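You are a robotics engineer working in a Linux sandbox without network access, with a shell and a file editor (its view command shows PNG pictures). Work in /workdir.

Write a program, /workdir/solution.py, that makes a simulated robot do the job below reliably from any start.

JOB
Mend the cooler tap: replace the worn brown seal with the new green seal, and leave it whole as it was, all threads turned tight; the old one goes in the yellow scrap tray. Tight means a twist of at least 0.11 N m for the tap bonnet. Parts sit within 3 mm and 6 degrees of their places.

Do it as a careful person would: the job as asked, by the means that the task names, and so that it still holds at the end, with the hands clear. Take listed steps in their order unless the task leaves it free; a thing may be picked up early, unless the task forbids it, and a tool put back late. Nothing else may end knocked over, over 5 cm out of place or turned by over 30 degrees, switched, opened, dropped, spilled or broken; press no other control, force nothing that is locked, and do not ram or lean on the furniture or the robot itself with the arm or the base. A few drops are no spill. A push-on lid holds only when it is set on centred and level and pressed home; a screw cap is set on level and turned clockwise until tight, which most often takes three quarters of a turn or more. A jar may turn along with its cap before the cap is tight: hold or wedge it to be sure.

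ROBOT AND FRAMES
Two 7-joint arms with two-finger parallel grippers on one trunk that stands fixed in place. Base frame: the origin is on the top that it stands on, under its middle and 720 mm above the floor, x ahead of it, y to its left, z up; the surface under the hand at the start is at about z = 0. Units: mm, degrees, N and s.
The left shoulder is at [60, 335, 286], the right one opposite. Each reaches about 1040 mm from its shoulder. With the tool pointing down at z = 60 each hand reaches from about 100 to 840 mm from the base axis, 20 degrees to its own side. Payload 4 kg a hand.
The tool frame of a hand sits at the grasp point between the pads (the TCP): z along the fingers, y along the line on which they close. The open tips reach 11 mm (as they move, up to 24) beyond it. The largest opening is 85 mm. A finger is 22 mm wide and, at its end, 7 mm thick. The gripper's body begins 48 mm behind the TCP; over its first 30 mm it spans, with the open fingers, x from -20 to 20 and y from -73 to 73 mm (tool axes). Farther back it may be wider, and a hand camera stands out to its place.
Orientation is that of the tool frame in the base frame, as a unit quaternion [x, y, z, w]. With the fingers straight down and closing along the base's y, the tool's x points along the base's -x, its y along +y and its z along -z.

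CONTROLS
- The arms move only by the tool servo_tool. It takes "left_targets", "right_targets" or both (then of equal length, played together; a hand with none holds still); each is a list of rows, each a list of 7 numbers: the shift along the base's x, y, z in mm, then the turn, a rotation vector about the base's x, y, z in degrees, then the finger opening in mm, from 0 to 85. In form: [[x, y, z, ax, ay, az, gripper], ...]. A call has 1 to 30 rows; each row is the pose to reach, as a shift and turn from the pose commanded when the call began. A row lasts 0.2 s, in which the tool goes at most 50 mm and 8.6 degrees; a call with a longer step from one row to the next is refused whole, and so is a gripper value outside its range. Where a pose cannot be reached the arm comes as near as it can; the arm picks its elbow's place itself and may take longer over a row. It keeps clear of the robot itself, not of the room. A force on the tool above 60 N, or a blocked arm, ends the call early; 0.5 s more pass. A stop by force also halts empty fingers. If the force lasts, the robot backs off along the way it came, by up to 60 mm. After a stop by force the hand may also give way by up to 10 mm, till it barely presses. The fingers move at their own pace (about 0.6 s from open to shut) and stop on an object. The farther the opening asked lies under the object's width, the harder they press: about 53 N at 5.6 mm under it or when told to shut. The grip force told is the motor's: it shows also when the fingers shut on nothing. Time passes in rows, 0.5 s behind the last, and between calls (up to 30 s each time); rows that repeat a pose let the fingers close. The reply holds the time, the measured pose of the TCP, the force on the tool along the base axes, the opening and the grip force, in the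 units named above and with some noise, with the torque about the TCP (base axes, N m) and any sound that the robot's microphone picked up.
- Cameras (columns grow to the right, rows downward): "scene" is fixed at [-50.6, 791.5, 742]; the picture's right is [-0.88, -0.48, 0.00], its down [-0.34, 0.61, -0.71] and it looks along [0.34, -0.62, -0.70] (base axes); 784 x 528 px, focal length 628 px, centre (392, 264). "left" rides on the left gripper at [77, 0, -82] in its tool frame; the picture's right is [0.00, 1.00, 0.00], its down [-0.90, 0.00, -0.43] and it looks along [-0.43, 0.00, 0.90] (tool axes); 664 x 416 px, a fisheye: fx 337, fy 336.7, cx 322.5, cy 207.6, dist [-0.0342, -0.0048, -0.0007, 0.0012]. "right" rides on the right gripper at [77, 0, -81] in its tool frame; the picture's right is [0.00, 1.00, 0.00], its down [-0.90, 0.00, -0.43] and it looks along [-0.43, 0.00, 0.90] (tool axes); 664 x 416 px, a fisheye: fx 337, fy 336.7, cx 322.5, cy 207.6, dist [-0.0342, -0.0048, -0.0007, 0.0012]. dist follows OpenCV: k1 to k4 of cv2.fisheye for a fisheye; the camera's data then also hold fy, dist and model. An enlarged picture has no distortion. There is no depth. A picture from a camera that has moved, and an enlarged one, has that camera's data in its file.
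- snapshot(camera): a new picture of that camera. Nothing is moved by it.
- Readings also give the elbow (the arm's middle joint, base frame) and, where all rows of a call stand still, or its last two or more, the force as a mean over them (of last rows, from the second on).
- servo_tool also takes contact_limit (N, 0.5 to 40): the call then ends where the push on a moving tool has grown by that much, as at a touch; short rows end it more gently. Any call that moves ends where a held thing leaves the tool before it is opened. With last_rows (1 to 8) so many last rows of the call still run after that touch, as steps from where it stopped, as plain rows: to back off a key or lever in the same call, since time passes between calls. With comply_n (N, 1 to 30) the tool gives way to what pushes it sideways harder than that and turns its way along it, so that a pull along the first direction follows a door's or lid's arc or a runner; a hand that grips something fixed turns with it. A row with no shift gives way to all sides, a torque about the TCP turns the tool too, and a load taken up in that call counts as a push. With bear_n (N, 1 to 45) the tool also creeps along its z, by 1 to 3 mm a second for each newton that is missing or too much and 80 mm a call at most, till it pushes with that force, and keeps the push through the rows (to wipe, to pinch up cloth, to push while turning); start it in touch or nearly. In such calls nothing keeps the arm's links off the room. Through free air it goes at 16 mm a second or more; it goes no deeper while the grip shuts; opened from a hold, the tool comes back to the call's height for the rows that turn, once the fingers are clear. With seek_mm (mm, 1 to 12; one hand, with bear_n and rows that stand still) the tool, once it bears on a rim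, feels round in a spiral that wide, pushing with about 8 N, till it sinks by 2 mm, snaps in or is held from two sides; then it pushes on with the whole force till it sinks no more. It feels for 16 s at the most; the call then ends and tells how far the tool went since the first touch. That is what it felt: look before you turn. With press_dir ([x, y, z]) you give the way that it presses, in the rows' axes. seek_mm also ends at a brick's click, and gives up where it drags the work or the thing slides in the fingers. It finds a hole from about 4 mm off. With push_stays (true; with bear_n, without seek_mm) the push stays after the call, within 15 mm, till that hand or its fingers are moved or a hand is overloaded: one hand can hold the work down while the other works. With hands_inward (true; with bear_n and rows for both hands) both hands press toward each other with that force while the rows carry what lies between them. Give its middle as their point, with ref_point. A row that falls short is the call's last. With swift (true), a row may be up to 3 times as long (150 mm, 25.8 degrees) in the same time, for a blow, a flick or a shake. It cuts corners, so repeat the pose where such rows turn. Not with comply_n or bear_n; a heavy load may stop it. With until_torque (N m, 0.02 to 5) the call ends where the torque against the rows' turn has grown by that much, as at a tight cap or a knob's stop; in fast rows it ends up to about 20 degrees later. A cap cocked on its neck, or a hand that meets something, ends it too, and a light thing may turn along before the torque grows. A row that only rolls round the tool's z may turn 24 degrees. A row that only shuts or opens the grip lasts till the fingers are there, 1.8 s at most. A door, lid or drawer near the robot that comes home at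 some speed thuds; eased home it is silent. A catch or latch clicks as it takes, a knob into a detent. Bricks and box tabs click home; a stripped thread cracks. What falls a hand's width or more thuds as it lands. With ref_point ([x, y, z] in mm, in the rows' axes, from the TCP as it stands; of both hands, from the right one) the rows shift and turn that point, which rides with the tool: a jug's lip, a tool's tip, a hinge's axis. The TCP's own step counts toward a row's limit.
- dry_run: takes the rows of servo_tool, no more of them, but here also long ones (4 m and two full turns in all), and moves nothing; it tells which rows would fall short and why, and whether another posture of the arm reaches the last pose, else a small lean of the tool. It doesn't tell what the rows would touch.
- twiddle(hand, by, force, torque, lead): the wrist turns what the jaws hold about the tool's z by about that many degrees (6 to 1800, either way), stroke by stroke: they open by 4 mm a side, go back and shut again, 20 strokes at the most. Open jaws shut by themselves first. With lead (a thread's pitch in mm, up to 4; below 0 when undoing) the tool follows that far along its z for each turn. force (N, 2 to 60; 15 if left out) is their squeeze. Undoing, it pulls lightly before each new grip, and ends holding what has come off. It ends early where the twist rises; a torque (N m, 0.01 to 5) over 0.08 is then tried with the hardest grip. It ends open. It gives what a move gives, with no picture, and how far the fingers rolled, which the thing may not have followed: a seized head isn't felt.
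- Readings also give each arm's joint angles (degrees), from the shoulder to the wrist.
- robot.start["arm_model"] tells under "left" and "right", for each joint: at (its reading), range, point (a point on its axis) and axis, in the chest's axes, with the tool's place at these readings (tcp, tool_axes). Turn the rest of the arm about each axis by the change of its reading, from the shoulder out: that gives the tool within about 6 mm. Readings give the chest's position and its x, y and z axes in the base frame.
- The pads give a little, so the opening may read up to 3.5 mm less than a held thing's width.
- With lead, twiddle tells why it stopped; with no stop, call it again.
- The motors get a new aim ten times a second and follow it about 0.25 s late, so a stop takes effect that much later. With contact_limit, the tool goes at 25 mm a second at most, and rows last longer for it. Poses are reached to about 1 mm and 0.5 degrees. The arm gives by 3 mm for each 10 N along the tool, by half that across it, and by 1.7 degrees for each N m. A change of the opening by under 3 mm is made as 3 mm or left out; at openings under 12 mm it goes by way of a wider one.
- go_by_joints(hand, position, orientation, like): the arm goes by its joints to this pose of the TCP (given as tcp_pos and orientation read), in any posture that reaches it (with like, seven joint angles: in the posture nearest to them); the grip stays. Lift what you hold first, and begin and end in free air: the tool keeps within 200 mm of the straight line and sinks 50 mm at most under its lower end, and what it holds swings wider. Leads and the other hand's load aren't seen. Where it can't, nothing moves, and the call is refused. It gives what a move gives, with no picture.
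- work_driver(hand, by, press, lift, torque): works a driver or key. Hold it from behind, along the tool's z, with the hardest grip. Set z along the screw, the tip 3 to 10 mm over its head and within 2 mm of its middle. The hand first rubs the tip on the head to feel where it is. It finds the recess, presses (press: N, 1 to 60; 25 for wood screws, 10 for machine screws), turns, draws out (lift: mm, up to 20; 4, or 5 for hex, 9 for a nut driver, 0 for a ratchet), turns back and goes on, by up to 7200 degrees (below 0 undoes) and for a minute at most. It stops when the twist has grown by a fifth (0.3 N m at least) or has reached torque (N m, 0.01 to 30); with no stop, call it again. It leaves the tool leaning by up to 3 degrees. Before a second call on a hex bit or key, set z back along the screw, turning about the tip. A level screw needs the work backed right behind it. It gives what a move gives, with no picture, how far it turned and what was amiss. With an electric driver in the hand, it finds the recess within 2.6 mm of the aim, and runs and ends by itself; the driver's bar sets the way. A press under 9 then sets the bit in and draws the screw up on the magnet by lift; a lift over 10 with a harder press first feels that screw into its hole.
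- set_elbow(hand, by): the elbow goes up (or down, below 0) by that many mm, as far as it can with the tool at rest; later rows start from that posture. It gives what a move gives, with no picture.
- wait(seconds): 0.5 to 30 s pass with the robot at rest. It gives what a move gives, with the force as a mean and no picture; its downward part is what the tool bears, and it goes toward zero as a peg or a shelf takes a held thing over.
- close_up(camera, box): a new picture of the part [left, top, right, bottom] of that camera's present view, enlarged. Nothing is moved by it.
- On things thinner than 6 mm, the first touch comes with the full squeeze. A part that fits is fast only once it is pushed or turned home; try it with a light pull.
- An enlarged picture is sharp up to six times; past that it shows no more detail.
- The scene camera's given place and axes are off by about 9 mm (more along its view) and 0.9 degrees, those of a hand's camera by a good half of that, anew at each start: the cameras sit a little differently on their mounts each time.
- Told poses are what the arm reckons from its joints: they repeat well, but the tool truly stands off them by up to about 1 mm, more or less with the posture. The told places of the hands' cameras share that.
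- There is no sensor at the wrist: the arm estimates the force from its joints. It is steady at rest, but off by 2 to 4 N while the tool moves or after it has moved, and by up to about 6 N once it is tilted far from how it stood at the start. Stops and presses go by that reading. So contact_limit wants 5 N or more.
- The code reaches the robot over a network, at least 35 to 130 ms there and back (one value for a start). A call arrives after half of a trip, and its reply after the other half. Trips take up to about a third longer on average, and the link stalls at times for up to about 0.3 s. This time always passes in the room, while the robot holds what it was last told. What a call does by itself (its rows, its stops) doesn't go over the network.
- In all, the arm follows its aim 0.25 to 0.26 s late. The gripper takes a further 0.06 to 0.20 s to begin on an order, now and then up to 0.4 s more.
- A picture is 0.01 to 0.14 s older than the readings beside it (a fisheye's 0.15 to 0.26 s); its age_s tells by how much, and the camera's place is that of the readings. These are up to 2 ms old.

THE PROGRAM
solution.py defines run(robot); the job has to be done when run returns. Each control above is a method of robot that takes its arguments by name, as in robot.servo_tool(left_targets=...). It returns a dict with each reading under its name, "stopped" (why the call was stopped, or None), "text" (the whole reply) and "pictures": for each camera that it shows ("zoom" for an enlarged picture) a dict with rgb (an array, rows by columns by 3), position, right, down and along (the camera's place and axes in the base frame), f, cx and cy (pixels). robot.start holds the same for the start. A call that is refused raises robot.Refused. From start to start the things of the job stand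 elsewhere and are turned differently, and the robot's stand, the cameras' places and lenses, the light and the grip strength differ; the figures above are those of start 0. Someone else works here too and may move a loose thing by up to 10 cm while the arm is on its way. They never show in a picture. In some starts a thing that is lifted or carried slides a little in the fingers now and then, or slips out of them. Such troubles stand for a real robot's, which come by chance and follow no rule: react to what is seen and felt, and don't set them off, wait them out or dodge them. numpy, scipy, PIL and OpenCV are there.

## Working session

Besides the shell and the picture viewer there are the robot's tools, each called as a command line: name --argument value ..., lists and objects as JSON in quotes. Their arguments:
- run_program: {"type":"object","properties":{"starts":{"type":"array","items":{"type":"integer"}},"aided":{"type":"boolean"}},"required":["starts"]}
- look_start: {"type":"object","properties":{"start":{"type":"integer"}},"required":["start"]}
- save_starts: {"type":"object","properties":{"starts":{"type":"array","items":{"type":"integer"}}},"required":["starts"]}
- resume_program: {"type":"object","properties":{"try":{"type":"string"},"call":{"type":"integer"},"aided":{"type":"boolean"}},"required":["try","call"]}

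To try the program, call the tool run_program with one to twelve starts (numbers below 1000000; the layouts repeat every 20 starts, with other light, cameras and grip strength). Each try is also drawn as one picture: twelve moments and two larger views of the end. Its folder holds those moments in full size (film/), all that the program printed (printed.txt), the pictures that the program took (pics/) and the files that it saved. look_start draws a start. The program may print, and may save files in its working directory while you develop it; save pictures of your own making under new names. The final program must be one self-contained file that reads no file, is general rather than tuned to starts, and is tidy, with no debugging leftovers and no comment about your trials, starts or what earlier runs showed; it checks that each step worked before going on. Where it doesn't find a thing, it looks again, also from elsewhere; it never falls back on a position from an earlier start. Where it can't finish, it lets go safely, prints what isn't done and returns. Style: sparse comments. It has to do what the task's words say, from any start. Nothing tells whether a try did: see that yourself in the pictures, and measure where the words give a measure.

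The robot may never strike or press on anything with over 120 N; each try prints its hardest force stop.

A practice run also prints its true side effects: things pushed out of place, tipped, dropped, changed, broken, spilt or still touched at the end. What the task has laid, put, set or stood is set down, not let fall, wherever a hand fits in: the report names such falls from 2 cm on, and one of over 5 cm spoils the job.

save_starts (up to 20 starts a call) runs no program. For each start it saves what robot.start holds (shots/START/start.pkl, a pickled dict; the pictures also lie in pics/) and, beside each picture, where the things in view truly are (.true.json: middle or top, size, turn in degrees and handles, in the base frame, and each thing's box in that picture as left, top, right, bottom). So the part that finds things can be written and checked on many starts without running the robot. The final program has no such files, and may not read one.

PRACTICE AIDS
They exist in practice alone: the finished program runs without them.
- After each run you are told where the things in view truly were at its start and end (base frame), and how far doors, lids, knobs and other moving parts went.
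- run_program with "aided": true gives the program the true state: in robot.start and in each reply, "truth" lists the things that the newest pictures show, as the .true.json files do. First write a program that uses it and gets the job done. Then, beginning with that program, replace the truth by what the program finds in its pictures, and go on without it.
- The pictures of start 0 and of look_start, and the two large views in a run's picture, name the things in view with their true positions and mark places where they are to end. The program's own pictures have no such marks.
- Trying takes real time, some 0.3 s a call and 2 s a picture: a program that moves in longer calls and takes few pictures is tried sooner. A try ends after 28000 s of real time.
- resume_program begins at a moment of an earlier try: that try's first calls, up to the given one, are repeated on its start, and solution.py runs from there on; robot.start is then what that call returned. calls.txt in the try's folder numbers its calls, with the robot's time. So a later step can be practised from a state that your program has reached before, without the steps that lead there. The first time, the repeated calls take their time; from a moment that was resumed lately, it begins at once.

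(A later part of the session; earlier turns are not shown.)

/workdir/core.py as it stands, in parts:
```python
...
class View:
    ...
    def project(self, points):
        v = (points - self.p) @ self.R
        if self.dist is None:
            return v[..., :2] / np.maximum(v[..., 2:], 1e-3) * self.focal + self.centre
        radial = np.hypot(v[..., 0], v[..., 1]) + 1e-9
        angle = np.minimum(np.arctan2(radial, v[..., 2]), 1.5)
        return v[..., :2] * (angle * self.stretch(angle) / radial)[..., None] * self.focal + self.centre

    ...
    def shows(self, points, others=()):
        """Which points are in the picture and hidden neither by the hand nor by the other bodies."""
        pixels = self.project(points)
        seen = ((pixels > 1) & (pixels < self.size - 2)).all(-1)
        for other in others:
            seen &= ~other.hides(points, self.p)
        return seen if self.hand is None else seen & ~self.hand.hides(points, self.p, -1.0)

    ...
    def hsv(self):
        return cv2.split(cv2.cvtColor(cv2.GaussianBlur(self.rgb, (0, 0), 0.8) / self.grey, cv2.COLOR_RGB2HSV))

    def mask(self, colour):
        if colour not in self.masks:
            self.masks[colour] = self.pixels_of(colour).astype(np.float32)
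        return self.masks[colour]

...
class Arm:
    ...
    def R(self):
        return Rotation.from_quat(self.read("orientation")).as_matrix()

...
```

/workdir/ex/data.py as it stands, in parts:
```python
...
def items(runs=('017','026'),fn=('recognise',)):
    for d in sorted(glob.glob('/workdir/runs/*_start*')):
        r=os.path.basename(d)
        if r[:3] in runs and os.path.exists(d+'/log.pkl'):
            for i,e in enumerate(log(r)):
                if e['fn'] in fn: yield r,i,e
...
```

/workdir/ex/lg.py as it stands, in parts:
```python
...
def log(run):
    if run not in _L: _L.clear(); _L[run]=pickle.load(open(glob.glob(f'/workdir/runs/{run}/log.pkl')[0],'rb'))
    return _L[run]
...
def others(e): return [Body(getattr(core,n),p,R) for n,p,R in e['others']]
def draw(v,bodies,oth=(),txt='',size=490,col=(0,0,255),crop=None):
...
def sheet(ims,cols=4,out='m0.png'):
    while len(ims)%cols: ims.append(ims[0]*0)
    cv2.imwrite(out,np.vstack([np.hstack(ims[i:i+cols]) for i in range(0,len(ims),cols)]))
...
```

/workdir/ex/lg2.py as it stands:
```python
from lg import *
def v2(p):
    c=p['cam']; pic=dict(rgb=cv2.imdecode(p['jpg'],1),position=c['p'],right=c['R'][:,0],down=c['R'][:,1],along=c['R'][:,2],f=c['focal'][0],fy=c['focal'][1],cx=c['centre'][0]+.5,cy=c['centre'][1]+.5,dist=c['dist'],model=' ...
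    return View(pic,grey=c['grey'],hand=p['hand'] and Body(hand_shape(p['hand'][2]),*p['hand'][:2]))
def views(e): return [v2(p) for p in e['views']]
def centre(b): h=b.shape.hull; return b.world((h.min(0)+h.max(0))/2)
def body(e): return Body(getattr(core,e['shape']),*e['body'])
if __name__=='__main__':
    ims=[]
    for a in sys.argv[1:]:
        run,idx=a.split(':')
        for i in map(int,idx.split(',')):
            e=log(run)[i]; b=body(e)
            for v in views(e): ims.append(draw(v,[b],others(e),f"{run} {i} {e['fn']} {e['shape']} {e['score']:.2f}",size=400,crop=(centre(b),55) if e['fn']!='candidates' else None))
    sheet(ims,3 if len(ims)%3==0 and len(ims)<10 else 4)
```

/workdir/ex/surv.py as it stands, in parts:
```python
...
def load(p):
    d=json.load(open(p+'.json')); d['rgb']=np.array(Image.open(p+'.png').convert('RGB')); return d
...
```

View /workdir/m0.png

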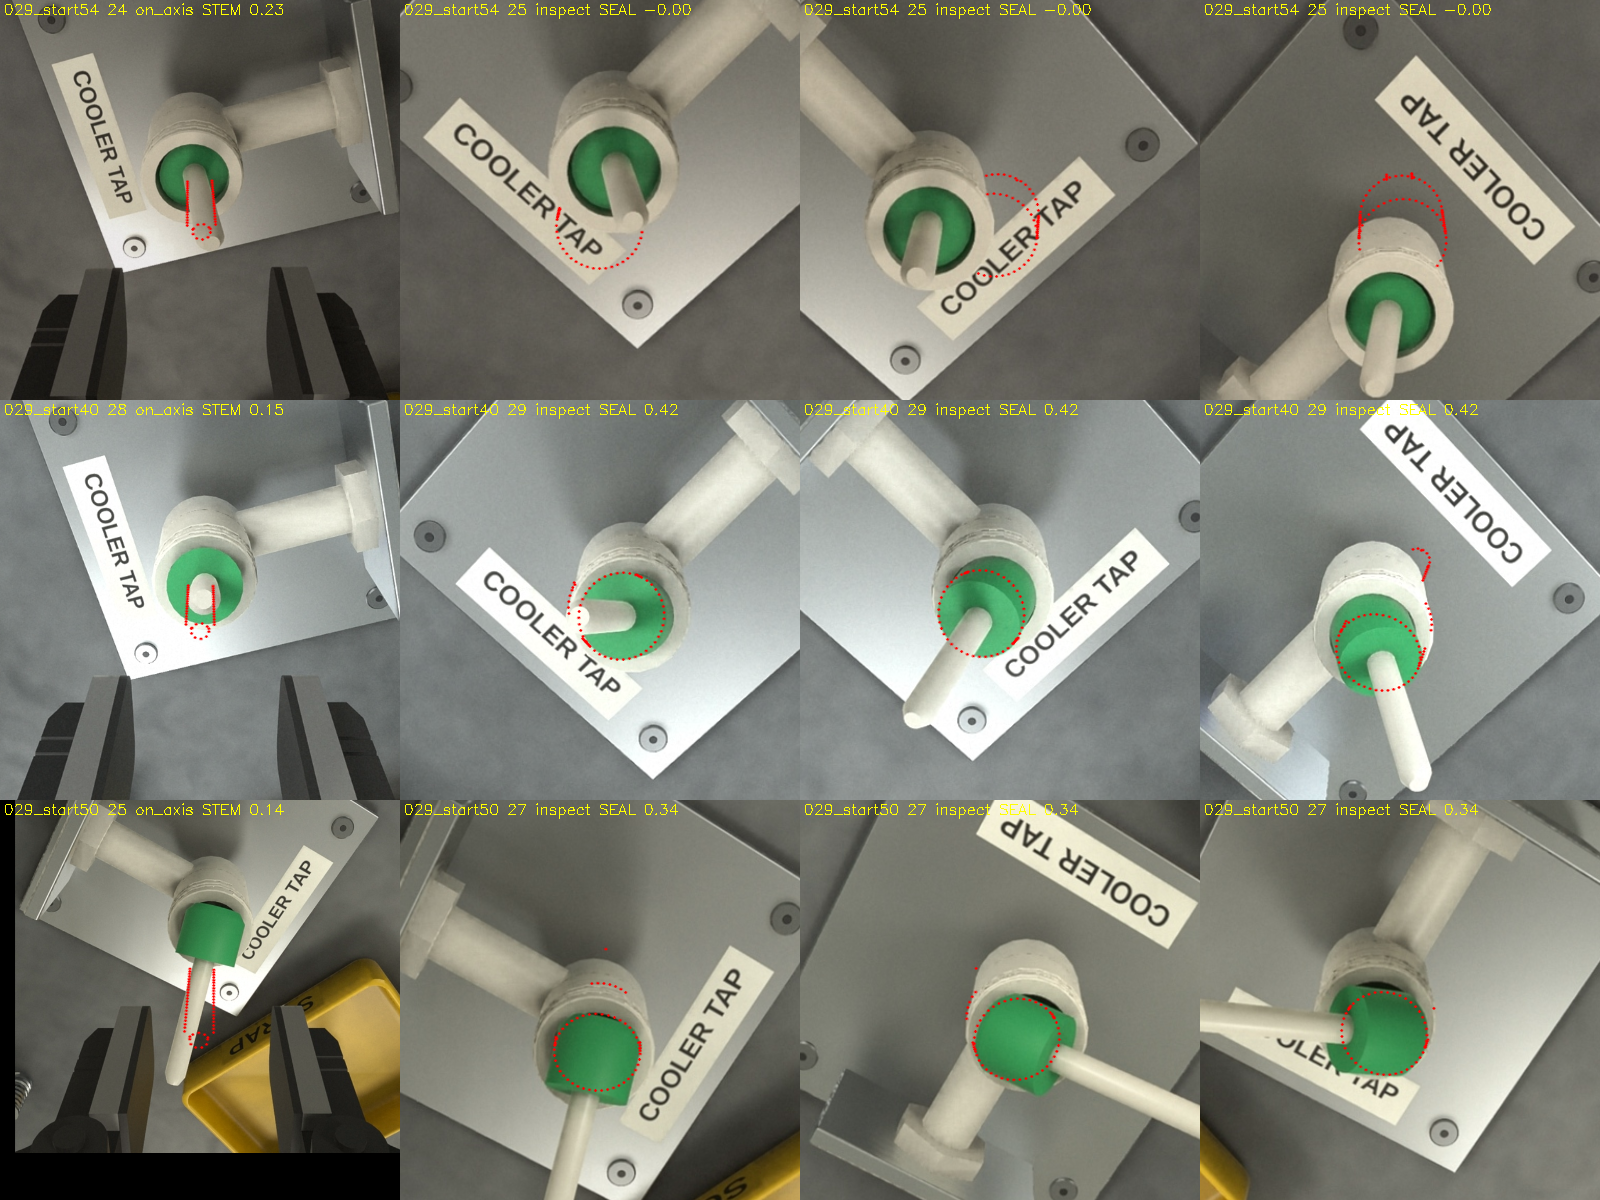

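```bash
cd /workdir && for s in 42 53; do echo == $s; grep -n "PROVOKED" runs/029_start$s/printed.txt | tail -1 | cut -d: -f1 | xargs -I{} tail -n +{} runs/029_start$s/printed.txt | grep -v "dry " | grep -v "candidates.*score 0.1" | cut -c1-180 | head -32; done
```

```text
== 42
[  203 #130] servo_tool {} right [200.5, -59.3, 84.0] F [0.2, -1.2, -1.3] Tz 0.06 w 38.0 [ 58  23  -6 130   5  28  -8] PROVOKED: the held thing left the tool thud 
a part slipped out of the fingers; trying again
[  206 #131] MOVED tap spring [374.0, -179.0, 10.0] [454.0, -189.0, 7.0] tilt 90 yaw -152.0
[  211 #137] fit candidates SPRING 1 19 p [ 447.8 -197.3    7.5] yaw 40.0 tilt 90 score 0.26 err [ 3.  -0.6  0.5] -152.0 90 cpu 0.3 log 4
[  211 #137] fit candidates SPRING 1 19 p [472.7 -62.4   7.5] yaw 80.0 tilt 90 score 0.2 err [ 20.8 138.4   0.5] -152.0 90 cpu 0.2 log 5
[  211 #137] fit candidates SPRING 1 19 p [ 357.4 -220.     7.5] yaw 130.0 tilt 90 score 0.26 err [-104.3  -21.8    0.5] -152.0 90 cpu 0.2 log 8
[  211 #137] fit candidates SPRING 1 19 p [343.6  -5.5  11.5] yaw 80.0 tilt 90 score 0.29 err [-108.3  195.3    4.5] -152.0 90 cpu 0.2 log 9
[  211 #137] fit candidates SPRING 1 19 p [ 461.6 -173.2    0. ] yaw 0.0 tilt 0 score 0.2 err [ 7.6 15.8  5. ] -152.0 90 cpu 0.2 log 10
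[  211 #137] fit candidates SPRING 1 19 p [499.5 -70.5   0. ] yaw 0.0 tilt 0 score 0.21 err [ 45.5 118.5   5. ] -152.0 90 cpu 0.2 log 11
[  211 #137] fit candidates SPRING 1 19 p [343.7  -5.5  11.5] yaw 80.0 tilt 90 score 0.29 err [-108.2  195.3    4.5] -152.0 90 cpu 0.2 log 12
[  211 #137] fit candidates SPRING 1 19 p [377.2   2.9   4. ] yaw 0.0 tilt 0 score 0.28 err [-76.8 191.9   9. ] -152.0 90 cpu 0.1 log 15
[  211 #137] fit candidates SPRING 1 19 p [ 447.8 -197.3    7.5] yaw 40.0 tilt 90 score 0.26 err [ 3.  -0.6  0.5] -152.0 90 cpu 0.2 log 16
[  211 #137] fit candidates SPRING 1 19 p [330.3 -65.1  11.5] yaw 60.0 tilt 90 score 0.23 err [-117.7  134.3    4.5] -152.0 90 cpu 0.2 log 21
[  211 #137] fit candidates SPRING 1 19 p [ 337.9 -235.7    7.5] yaw 140.0 tilt 90 score 0.2 err [-125.2  -39.     0.5] -152.0 90 cpu 0.2 log 22
[  228 #152] fit inspect SPRING 3 19 p [324.2 -13.5  11.5] yaw 94.1 tilt 90 score 0.14 err [-130.6  187.5    4.5] -152.0 90 cpu 2.1 log 23
[  228 #152] fit inspect SPRING 3 240 p [326.6  -3.4  48.1] yaw -101.6 tilt 111 score 0.18 err [-127.9  196.8   36.9] -152.0 90 cpu 14.3 log 24
[  247 #156] fit candidates SPRING 1 19 p [ 447.5 -195.7    7.5] yaw 30.0 tilt 90 score 0.31 err [ 3.9 -0.7  0.5] -152.0 90 cpu 0.3 log 25
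[  247 #156] fit candidates SPRING 1 19 p [569.3 -11.   11.5] yaw 90.0 tilt 90 score 0.27 err [115.3 189.9   4.5] -152.0 90 cpu 0.2 log 27
[  247 #156] fit candidates SPRING 1 19 p [539.2   4.6  11.5] yaw 90.0 tilt 90 score 0.28 err [ 85.2 205.6   4.5] -152.0 90 cpu 0.2 log 29
[  247 #156] fit candidates SPRING 1 19 p [588.5   4.9  11.5] yaw 90.0 tilt 90 score 0.3 err [134.5 205.9   4.5] -152.0 90 cpu 0.2 log 31
[  247 #156] fit candidates SPRING 1 19 p [382.5 -25.5  11.5] yaw 90.0 tilt 90 score 0.26 err [-71.5 175.5   4.5] -152.0 90 cpu 0.2 log 33
[  247 #156] fit candidates SPRING 1 19 p [348.8  -8.   11.5] yaw 100.0 tilt 90 score 0.22 err [-107.3  192.8    4.5] -152.0 90 cpu 0.2 log 35
[  247 #156] fit candidates SPRING 1 19 p [462.1 -42.6   0. ] yaw 0.0 tilt 0 score 0.26 err [  8.1 146.4   5. ] -152.0 90 cpu 0.2 log 38
[  247 #156] fit candidates SPRING 1 19 p [ 447.4 -195.7    7.5] yaw 30.0 tilt 90 score 0.31 err [ 3.8 -0.7  0.5] -152.0 90 cpu 0.2 log 42
[  262 #171] fit inspect SPRING 3 19 p [398.8 -13.4  11.5] yaw 90.1 tilt 90 score 0.09 err [-55.3 187.6   4.5] -152.0 90 cpu 2.2 log 43
[  262 #171] fit inspect SPRING 3 240 p [372.   -8.4  26.8] yaw -111.8 tilt 105 score 0.14 err [-81.  192.1  16.6] -152.0 90 cpu 16.0 log 44
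[  289 #176] fit candidates SPRING 1 19 p [40.5  7.5  7.5] yaw 0.0 tilt 90 score 0.27 err [-401.5  196.6    0.5] -152.0 90 cpu 0.2 log 47
[  306 #192] fit inspect SPRING 3 19 p [47.6 -0.4  0. ] yaw 3.0 tilt 0 score 0.02 err [-406.4  188.6    5. ] -152.0 90 cpu 1.9 log 51
[  306 #192] fit inspect SPRING 3 240 p [  9.  -50.4  10.4] yaw -149.7 tilt 79 score -0.0 err [-456.4  141.7    5.6] -152.0 90 cpu 9.0 log 52
[  322 #196] fit candidates SPRING 1 19 p [491.8 -53.5  11.5] yaw 20.0 tilt 90 score 0.21 err [ 49.1 139.6   4.5] -152.0 90 cpu 0.2 log 54
[  322 #196] fit candidates SPRING 1 19 p [ 350.8 -222.2    7.5] yaw 110.0 tilt 90 score 0.2 err [-107.3  -21.9    0.5] -152.0 90 cpu 0.2 log 57
[  322 #196] fit candidates SPRING 1 19 p [495.3 -62.9  11.5] yaw 20.0 tilt 90 score 0.23 err [ 52.6 130.2   4.5] -152.0 90 cpu 0.2 log 59
== 53
[  213 #125] servo_tool {} right [426.1, -266.7, 150.1] F [-0.7, -0.5, -0.1] Tz 0.12 w 38.0 [ 32  22  30 115 -14  47  12] PROVOKED: the held thing left the tool thud 
a part slipped out of the fingers; trying again
[  219 #131] fit candidates SPRING 1 19 p [366.3  16.1   7.5] yaw 110.0 tilt 90 score 0.2 err [-91.8 397.4   0.5] 27.0 90 cpu 0.2 log 11
[  219 #131] fit candidates SPRING 1 19 p [305.3 -36.1  11.5] yaw 50.0 tilt 90 score 0.2 err [-140.9  343.1    4.5] 27.0 90 cpu 0.1 log 12
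[  238 #148] fit inspect SPRING 3 19 p [ 442.2 -376.8    7.5] yaw 11.6 tilt 90 score 0.02 err [-0.1 -4.4  0.5] 27.0 90 cpu 2.4 log 13
[  238 #148] fit inspect SPRING 3 240 p [ 470.9 -366.3    2.6] yaw -179.7 tilt 76 score 0.04 err [ 6.6 -1.6 -1.5] 27.0 90 cpu 16.2 log 14
[  260 #152] fit candidates SPRING 1 19 p [ 369.1 -238.9    7.5] yaw 160.0 tilt 90 score 0.32 err [-96.2 135.2   0.5] 27.0 90 cpu 0.2 log 19
[  260 #152] fit candidates SPRING 1 19 p [ 785.7 -140.1    7.5] yaw 40.0 tilt 90 score 0.2 err [340.9 237.7   0.5] 27.0 90 cpu 0.2 log 20
[  274 #167] fit inspect SPRING 3 19 p [ 368.  -238.     7.5] yaw 155.8 tilt 90 score 0.15 err [-96.9 136.9   0.5] 27.0 90 cpu 2.3 log 21
[  274 #167] fit inspect SPRING 3 240 p [ 346.4 -226.5   13.8] yaw 149.6 tilt 108 score 0.25 err [-97.7 137.9   3. ] 27.0 90 cpu 11.6 log 22
[  274 #167] search -> None right [ 357.9 -235.2  138.2] 88 0  | tap spring [454.0, -370.0, 7.0] tilt 90 yaw 27.0
done: take the spring out
[  297 #175] fit measure_axis RIM 1 1 p [349.9 -62.9   0. ] yaw -90.4 tilt 0 score 0.32 err [  0.9  -0.9 -11. ] 2.0 0 cpu 0.1 log 23
[  313 #188] fit find_tray TRAY 1 45 p [570.  -43.5   0. ] yaw 0.1 tilt 0 score 0.61 err [ 0.  -1.5 -0.5] 0.0 0 cpu 1.6 log 24
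[  320 #192] servo_tool {'contact_limit': 7} right [570.7, -42.2, 57.9] F [0.4, 0.2, 0.5] Tz 0.13 w 6.1 [29 51  0 74  0 55  1] stopped in row 11 (right hand): TOUCH  
[  324 #194] set_down -> True right [569.7 -43.1 149.6] 1 0  | worn brown seal [571.0, -42.0, 35.0] tilt 0 yaw -12.0
[  326 #198] fit find_tray TRAY 1 45 p [570.5 -43.2   0. ] yaw -179.9 tilt 0 score 0.65 err [ 0.5 -1.2 -0.5] 0.0 0 cpu 1.6 log 25
[  326 #199] fit track SEAL 1 4 p [570.8 -42.8   4. ] yaw -92.5 tilt 0 score 0.58 err [-0.2 -0.8 -0.5] -12.0 0 cpu 0.8 log 26
[  326 #199] fit track SEAL 1 73 p [570.8 -42.8   4. ] yaw 0.4 tilt 0 score 0.58 err [-0.2 -0.8 -0.5] -12.0 0 cpu 1.1 log 27
done: scrap the worn seal
[  334 #204] fit track SEAL 1 4 p [234.  -55.1   0. ] yaw -7.4 tilt 0 score 0.57 err [ 0.  -1.1 -0.5] 153.0 0 cpu 0.7 log 28
[  334 #204] fit track SEAL 1 73 p [234.  -55.1   0. ] yaw -2.4 tilt 0 score 0.57 err [ 0.  -1.1 -0.5] 153.0 0 cpu 1.1 log 29
[  340 #208] fit track SEAL 1 4 p [234.1 -55.    0. ] yaw -7.4 tilt 0 score 0.53 err [ 0.1 -1.  -0.5] 153.0 0 cpu 0.7 log 30
[  340 #208] fit track SEAL 1 73 p [234.1 -55.    0. ] yaw -2.0 tilt 0 score 0.53 err [ 0.1 -1.  -0.5] 153.0 0 cpu 0.8 log 31
[  352 #214] pick -> True right [233.7 -55.3 150.7] 2 0  | new green seal [234.0, -55.0, 127.0] tilt 0 yaw 153.0
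[  364 #222] servo_tool {'contact_limit': 7} right [350.0, -62.7, 93.8] F [0.5, -0.7, 1.1] Tz 0.02 w 6.1 [ 38  29  -5 114   4  37  -1] stopped in row 16 (right hand): TOUCH  
[  364 #222] insert -> [349.8 -62.6  93.9] right [350.  -62.7  93.8] 2 0  | new green seal [350.0, -63.0, 71.0] tilt 0 yaw 139.0
[  372 #230] fit on_axis STEM 1 6 p [350.1 -63.1  39.1] yaw -90.4 tilt 0 score 0.58 err [ 0.1 -1.1 -1.4] 139.0 0 cpu 0.2 log 32
done: put the new seal in
[  372 #230] pick -> False right [348.7 -63.3 149.7] 3 0  | 
[  372 #230] pick -> False right [348.7 -63.3 149.7] 3 0  | 
[  372 #230] pick -> False right [348.7 -63.3 149.7] 3 0  | 
```

```bash
cd /workdir && grep -v "fit cand\|fit track" runs/029_start52/printed.txt | awk '/done: put the new seal/{f=1} f' | cut -c1-175 | awk '!/dry/ || n++<4' | head -70
```

```text
done: put the new seal in
[  492 #312] pick -> False right [350.7 -61.6 150. ] 2 0  | 
[  492 #312] pick -> False right [350.7 -61.6 150. ] 2 0  | 
the spring is not as it was; trying again
[  512 #326] fit find_tray TRAY 1 45 p [571.5 -41.4   0. ] yaw 0.0 tilt 0 score 0.63 err [ 1.5  0.6 -0.5] 0.0 0 cpu 1.4 log 96
[  529 #341] fit inspect SPRING 3 19 p [560.4  -6.4  11.5] yaw 99.4 tilt 90 score 0.09 err [283.4 106.5   4.5] 40.0 90 cpu 2.4 log 97
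[  529 #341] fit inspect SPRING 3 240 p [568.7  -8.7  10. ] yaw -57.9 tilt 98 score 0.14 err [293.7 104.1   1.2] 40.0 90 cpu 16.4 log 98
[  556 #351] dry row 2, 3, 4 (row 2: joint 4 at its end (1 is at the shoulder); short by 3.0 mm and 21.0 degrees; another posture of the arm reaches the last pose)
[  561 #353] servo_tool {} right [614.6, 82.4, 137.6] F [-0.4, 0.4, 1.2] Tz 0.04 w 40.1 [ 34  76  20   2 -26 107 -50]   OOR
the right arm fell short; trying again
[  569 #356] go_by_joints {} right [480.0, -302.0, 430.7] F [-0.4, 1.3, -0.5] Tz 0.05 w 54.0 [ 4 15  0 66  0 99  0]   
[  597 #376] fit inspect SPRING 3 19 p [432.1  88.9   0. ] yaw -5.1 tilt 0 score 0.07 err [157.1 189.9   5. ] 40.0 90 cpu 2.1 log 130
[  597 #376] fit inspect SPRING 3 240 p [433.7  84.3  31.9] yaw -53.3 tilt 102 score 0.24 err [157.7 197.   22.4] 40.0 90 cpu 10.9 log 131
[  620 #386] dry row 3 (row 3: joint 4 at its end (1 is at the shoulder); short by 5.0 mm and 40.0 degrees; another posture of the arm reaches the last pose)
[  620 #387] dry row 5, 6 (row 5: joint 4 at its end (1 is at the shoulder); short by 7.0 mm and 43.0 degrees; another posture of the arm reaches the last pose)
[  620 #388] dry row 4, 5, 6 (row 4: joint 4 at its end (1 is at the shoulder); short by 2.0 mm and 4.0 degrees; another posture of the arm reaches the last pose)
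[  640 #399] fit inspect SPRING 3 19 p [642.6 116.8   7.5] yaw 102.3 tilt 90 score 0.04 err [365.  229.5   0.5] 40.0 90 cpu 2.2 log 140
[  640 #399] fit inspect SPRING 3 240 p [635.9 118.1  25.8] yaw -22.2 tilt 94 score 0.15 err [360.3 231.   18. ] 40.0 90 cpu 8.6 log 141
[  672 #414] fit inspect SPRING 2 19 p [586.3  99.    7.5] yaw 111.7 tilt 90 score 0.06 err [306.8 211.2   0.5] 40.0 90 cpu 1.4 log 158
[  672 #414] fit inspect SPRING 2 240 p [584.3 117.2  21.1] yaw 94.9 tilt 130 score 0.13 err [311.  209.2   6.4] 40.0 90 cpu 6.5 log 159
[  700 #429] fit inspect SPRING 2 19 p [632.6 125.4   0. ] yaw -0.5 tilt 0 score 0.08 err [357.6 226.4   5. ] 40.0 90 cpu 1.3 log 164
[  700 #429] fit inspect SPRING 2 240 p [630.6 129.8  16.3] yaw 107.6 tilt 130 score 0.15 err [357.4 221.9   1.6] 40.0 90 cpu 6.2 log 165
[  728 #448] fit inspect SPRING 3 19 p [415.5   2.1  11.5] yaw 179.9 tilt 90 score 0.1 err [128.5 103.1   4.5] 40.0 90 cpu 2.5 log 190
[  728 #448] fit inspect SPRING 3 240 p [368.5 -10.6  28.6] yaw -131.6 tilt 101 score 0.2 err [ 93.3 102.2  19.3] 40.0 90 cpu 21.4 log 191
[  774 #469] fit inspect SPRING 3 19 p [ 371.9 -117.4   11.5] yaw 89.3 tilt 90 score 0.09 err [97.1 -4.4  4.5] 40.0 90 cpu 2.3 log 204
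[  774 #469] fit inspect SPRING 3 240 p [ 351.5 -114.2    3.3] yaw 104.7 tilt 72 score 0.12 err [76.9 -1.8  0.1] 40.0 90 cpu 11.6 log 205
[  809 #488] fit inspect SPRING 3 19 p [ 338.3 -117.3   11.5] yaw 97.7 tilt 90 score 0.06 err [61.7 -4.4  4.5] 40.0 90 cpu 2.3 log 221
[  809 #488] fit inspect SPRING 3 240 p [ 338.  -114.9    3.9] yaw 138.3 tilt 86 score 0.09 err [62.2 -2.  -2.2] 40.0 90 cpu 12.3 log 222
[  850 #507] fit inspect SPRING 3 19 p [381.2   6.4   4. ] yaw -2.6 tilt 0 score 0.09 err [106.2 107.4   9. ] 40.0 90 cpu 2.1 log 247
[  850 #507] fit inspect SPRING 3 240 p [367.8   9.7   7.3] yaw -59.0 tilt 85 score 0.2 err [93.1 98.7  1.4] 40.0 90 cpu 16.0 log 248
[  893 #527] fit inspect SPRING 3 19 p [258.4  49.8   7.5] yaw 27.1 tilt 90 score 0.11 err [ -5.9 156.3   0.5] 40.0 90 cpu 2.0 log 260
[  893 #527] fit inspect SPRING 3 240 p [303.5  77.3  12.7] yaw -105.9 tilt 73 score 0.23 err [ 30.3 166.9   9.2] 40.0 90 cpu 8.9 log 261
[  893 #527] search -> None right [270.5  52.8 197.5] -16 0  | tap spring [275.0, -101.0, 7.0] tilt 90 yaw 40.0
[  893 #527] pick -> False right [270.5  52.8 197.5] -16 0  | 
[  893 #527] pick -> False right [270.5  52.8 197.5] -16 0  | 
[  893 #527] pick -> False right [270.5  52.8 197.5] -16 0  | 
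the spring lies where no hand can take it; trying again
[  926 #547] fit inspect SPRING 3 19 p [326.3 -12.7  11.5] yaw 89.6 tilt 90 score 0.13 err [ 51.4 100.3   4.5] 40.0 90 cpu 2.0 log 278
[  926 #547] fit inspect SPRING 3 240 p [319.9  -7.6  40.3] yaw -129.7 tilt 99 score 0.15 err [ 44.4 105.2  31.5] 40.0 90 cpu 12.3 log 279
[  961 #566] fit inspect SPRING 3 19 p [320.7 -12.   11.5] yaw 83.5 tilt 90 score 0.1 err [ 47.1 100.9   4.5] 40.0 90 cpu 1.9 log 304
[  961 #566] fit inspect SPRING 3 240 p [328.7  -9.4  30.1] yaw -116.2 tilt 105 score 0.15 err [ 53.3 103.2  20. ] 40.0 90 cpu 14.7 log 305
[  999 #586] fit inspect SPRING 3 19 p [374.6 -13.   11.5] yaw 88.7 tilt 90 score 0.14 err [ 99.8 100.    4.5] 40.0 90 cpu 2.1 log 330
[  999 #586] fit inspect SPRING 3 240 p [380.2  15.8  37.6] yaw -43.9 tilt 81 score 0.17 err [105.4 105.   32.4] 40.0 90 cpu 11.4 log 331
[ 1034 #605] fit inspect SPRING 3 19 p [311.1 -61.5  11.5] yaw 164.1 tilt 90 score 0.02 err [24.6 42.8  4.5] 40.0 90 cpu 1.9 log 336
[ 1034 #605] fit inspect SPRING 3 240 p [297.  -81.    1.9] yaw -139.3 tilt 66 score 0.05 err [13.3 13.2 -0.2] 40.0 90 cpu 11.1 log 337
[ 1077 #626] fit inspect SPRING 3 19 p [256.7  49.7   7.5] yaw 38.5 tilt 90 score 0.06 err [ -8.9 158.1   0.5] 40.0 90 cpu 1.8 log 361
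[ 1077 #626] fit inspect SPRING 3 240 p [257.2  50.4   6.3] yaw -113.5 tilt 99 score 0.29 err [ -7.3 156.8  -2.6] 40.0 90 cpu 7.1 log 362
[ 1077 #626] search -> None right [290.9  29.9 126.5] -117 -25  | tap spring [275.0, -101.0, 7.0] tilt 90 yaw 40.0
[ 1077 #626] pick -> False right [290.9  29.9 126.5] -117 -25  | 
[ 1077 #626] pick -> False right [290.9  29.9 126.5] -117 -25  | 
[ 1077 #626] pick -> False right [290.9  29.9 126.5] -117 -25  | 
the spring lies where no hand can take it; trying again
[ 1112 #647] fit inspect SPRING 3 19 p [317.   52.7   7.5] yaw 100.9 tilt 90 score 0.08 err [ 39.8 165.5   0.5] 40.0 90 cpu 2.0 log 378
[ 1112 #647] fit inspect SPRING 3 240 p [312.8  51.7  11.4] yaw -104.9 tilt 101 score 0.3 err [ 35.4 164.2   2.2] 40.0 90 cpu 11.1 log 379
[ 1112 #647] search -> None right [304.9  60.3 197.5] 107 0  | tap spring [275.0, -101.0, 7.0] tilt 90 yaw 40.0
[ 1112 #647] pick -> False right [304.9  60.3 197.5] 107 0  | 
[ 1112 #647] pick -> False right [304.9  60.3 197.5] 107 0  | 
[ 1112 #647] pick -> False right [304.9  60.3 197.5] 107 0  | 
the spring lies where no hand can take it; trying again
[ 1162 #670] fit inspect SPRING 3 19 p [281.7  63.5   7.5] yaw 139.3 tilt 90 score 0.0 err [ -2.4 172.3   0.5] 40.0 90 cpu 1.4 log 401
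[ 1162 #670] fit inspect SPRING 3 240 p [262.3  63.6  13.2] yaw -54.8 tilt 65 score 0.01 err [ -5.  156.9  11.3] 40.0 90 cpu 7.4 log 402
[ 1195 #690] fit inspect SPRING 3 19 p [390.6  -1.7  11.5] yaw -0.2 tilt 90 score 0.11 err [127.6  99.3   4.5] 40.0 90 cpu 2.0 log 423
[ 1195 #690] fit inspect SPRING 3 240 p [372.7  -4.3  37.1] yaw -104.5 tilt 104 score 0.16 err [ 97.7 108.3  27.2] 40.0 90 cpu 13.2 log 424
[ 1227 #709] fit inspect SPRING 3 19 p [ 274.2 -107.9   11.5] yaw 34.8 tilt 90 score 0.01 err [ 9.  -0.1  4.5] 40.0 90 cpu 1.9 log 433
[ 1227 #709] fit inspect SPRING 3 240 p [ 270.8 -106.9    9.5] yaw -170.4 tilt 106 score 0.04 err [ 6.6 -2.  -0.9] 40.0 90 cpu 15.5 log 434
[ 1274 #730] fit inspect SPRING 3 19 p [255.1  48.    7.5] yaw 10.3 tilt 90 score 0.1 err [ -8.  151.1   0.5] 40.0 90 cpu 1.6 log 441
[ 1274 #730] fit inspect SPRING 3 240 p [279.2  52.2   5.4] yaw 155.1 tilt 76 score 0.11 err [ -7.3 151.5   1.3] 40.0 90 cpu 6.5 log 442
[ 1311 #750] fit inspect SPRING 3 19 p [404.3  75.1   7.5] yaw 79.3 tilt 90 score 0.0 err [131.5 187.9   0.5] 40.0 90 cpu 2.0 log 466
[ 1311 #750] fit inspect SPRING 3 240 p [433.3  84.6  30.9] yaw -70.9 tilt 100 score 0.23 err [156.4 197.3  21.7] 40.0 90 cpu 10.2 log 467
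[ 1353 #773] fit inspect SPRING 3 19 p [325.2 -12.2  11.5] yaw 93.5 tilt 90 score 0.15 err [ 49.5 100.8   4.5] 40.0 90 cpu 2.0 log 501
```

```bash
cd /workdir && cat > ex/s1.py <<'E'
from lg2 import *
ims=[]
for a in sys.argv[1:]:
    run,idx=a.split(':')
    for i in map(int,idx.split(',')):
        e=log(run)[i]; b=body(e); V=views(e)
        for v in V: ims.append(draw(v,[b],others(e),f"{run} {i} {e['fn']} {e['score']:.2f}",size=330,crop=(centre(b),35)))
        v=V[0]; m=v.mask(e['colour']); v.rgb=v.rgb*(1-.5*m[...,None])+m[...,None]*[0,100,0]; ims.append(draw(v,[],size=330,crop=(centre(b),35)))
sheet(ims,4)
E
python3 ex/s1.py 029_start53:13,22 029_start52:433,379
```

```text
(no output)
```

View /workdir/m0.png

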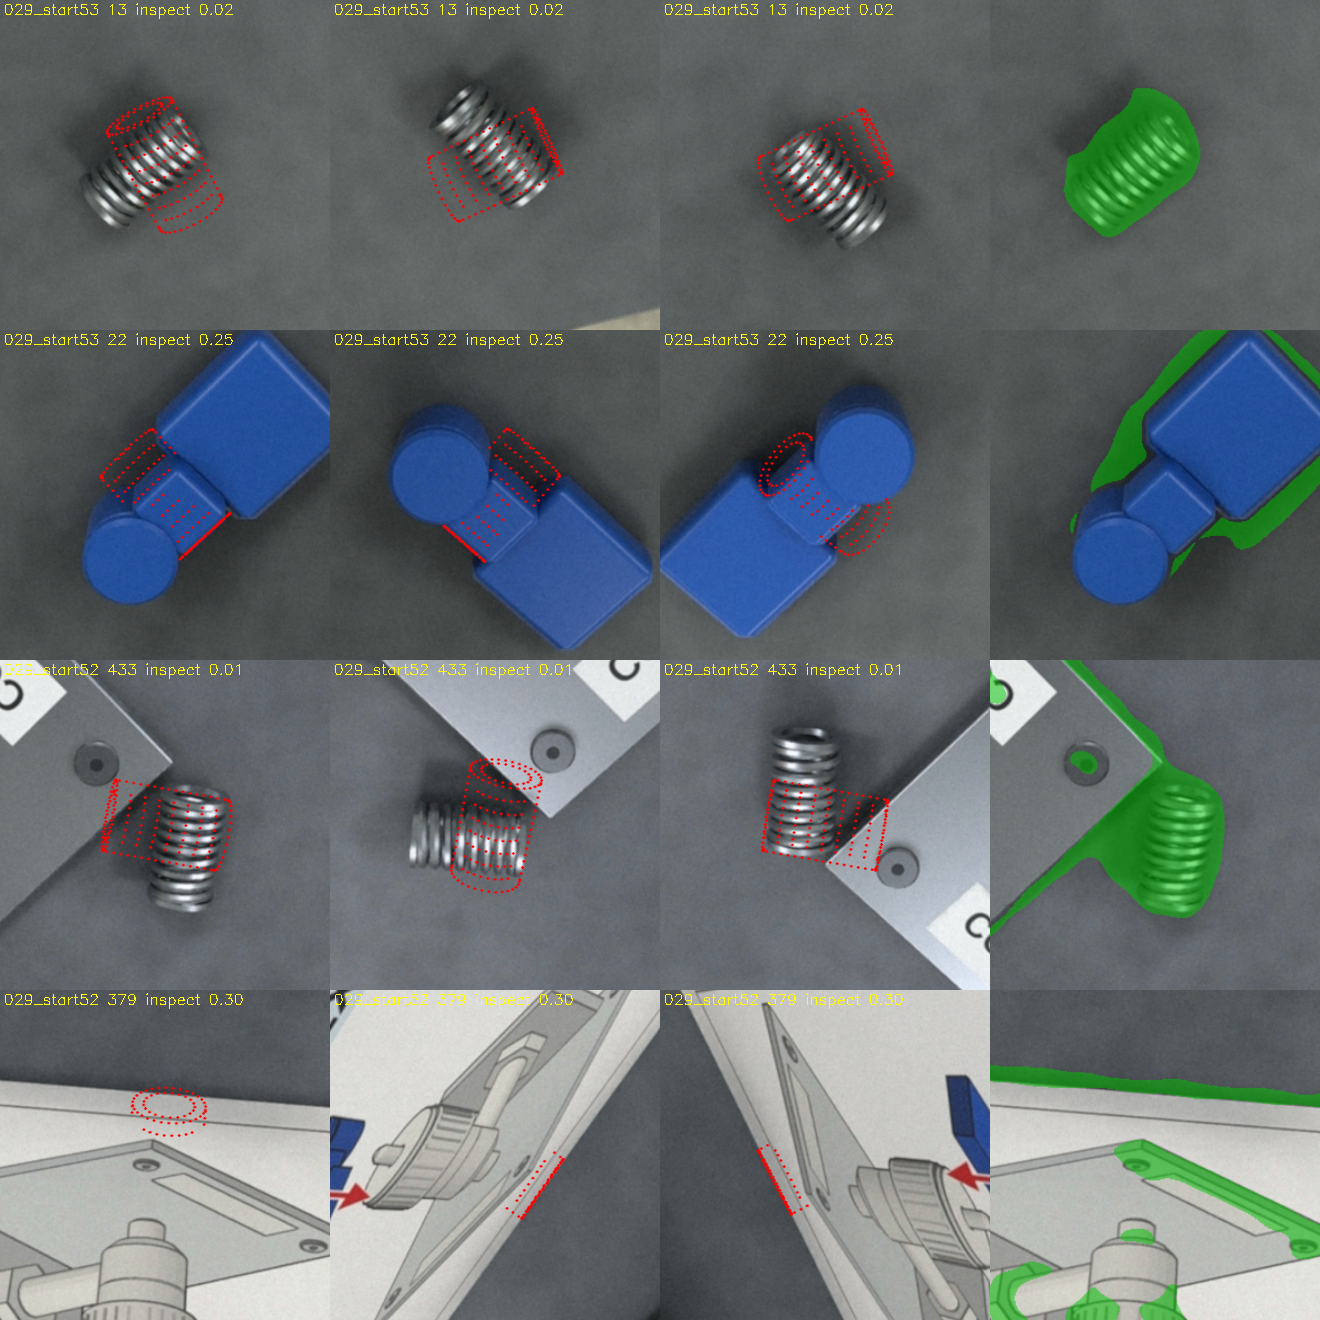

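```bash
cd /workdir && cat > ex/mk.py <<'E'
"""collect logged fits of one part into /tmp/set_<name>.pkl"""
from lg2 import *
S={}
for d in sorted(glob.glob('/workdir/runs/0[2-9][0-9]_*')):
    run=d.split('/')[-1]
    if int(run[:3])<28 or not glob.glob(d+'/log.pkl'): continue
    last=None
    for i,e in enumerate(log(run)):
        if e['fn'] in('track','inspect','candidates','on_axis') and e['views'][0] is not last and e['truth']:
            last=e['views'][0]; S.setdefault(e['name'].split()[-1],[]).append(dict(e,id=f'{run[1:3]}_{run[9:]}:{i}'))
for k,v in S.items(): pickle.dump(v,open(f'/tmp/set_{k}.pkl','wb')); print(k,{f:sum(e['fn']==f for e in v) for f in('track','inspect','candidates','on_axis')})
E
python3 ex/mk.py; cat > ex/m1.py <<'E'
from lg2 import *
S=pickle.load(open('/tmp/set_spring.pkl','rb'))
def steel(v,thr=0.05,share=0.45):
    scale = v.focal[0] * max(-v.R[2, 2], 0.3) / v.p[2]
    level=np.log(v.rgb.mean(2)+8)
    ripple=np.abs(cv2.GaussianBlur(level,(0,0),max(.25*scale,.5))-cv2.GaussianBlur(level,(0,0),max(.8*scale,1.2)))
    return (cv2.GaussianBlur((ripple>thr).astype(np.float32),(0,0),2.5*scale)>share)&(cv2.GaussianBlur(v.hsv[1],(0,0),scale)<.2)
ims=[]
E=[e for e in S if e['fn']=='candidates' and e['hand'] and views(e)[0].shows(np.array([e['truth']['centre']],float),others(e))[0]]
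for e in E[::len(E)//6][:6]:
    v=views(e)[0]; im=(v.rgb-3).astype(np.uint8)[...,::-1].copy()
    im[v.mask('steel')>0,2]=255; im[steel(v,.03),1]=255
    cv2.circle(im,tuple(v.project(np.array(e['truth']['centre'],float)).astype(int)),25,(255,0,0),1); cv2.putText(im,e['id'],(3,14),0,.5,(0,255,255),1); ims.append(cv2.resize(im,(664,416)))
sheet(ims,2)
E
python3 ex/m1.py
```

```text
paddle {'track': 54, 'inspect': 17, 'candidates': 16, 'on_axis': 20}
seal {'track': 180, 'inspect': 61, 'candidates': 71, 'on_axis': 28}
spring {'track': 40, 'inspect': 59, 'candidates': 74, 'on_axis': 19}
bonnet {'track': 58, 'inspect': 35, 'candidates': 34, 'on_axis': 17}
```

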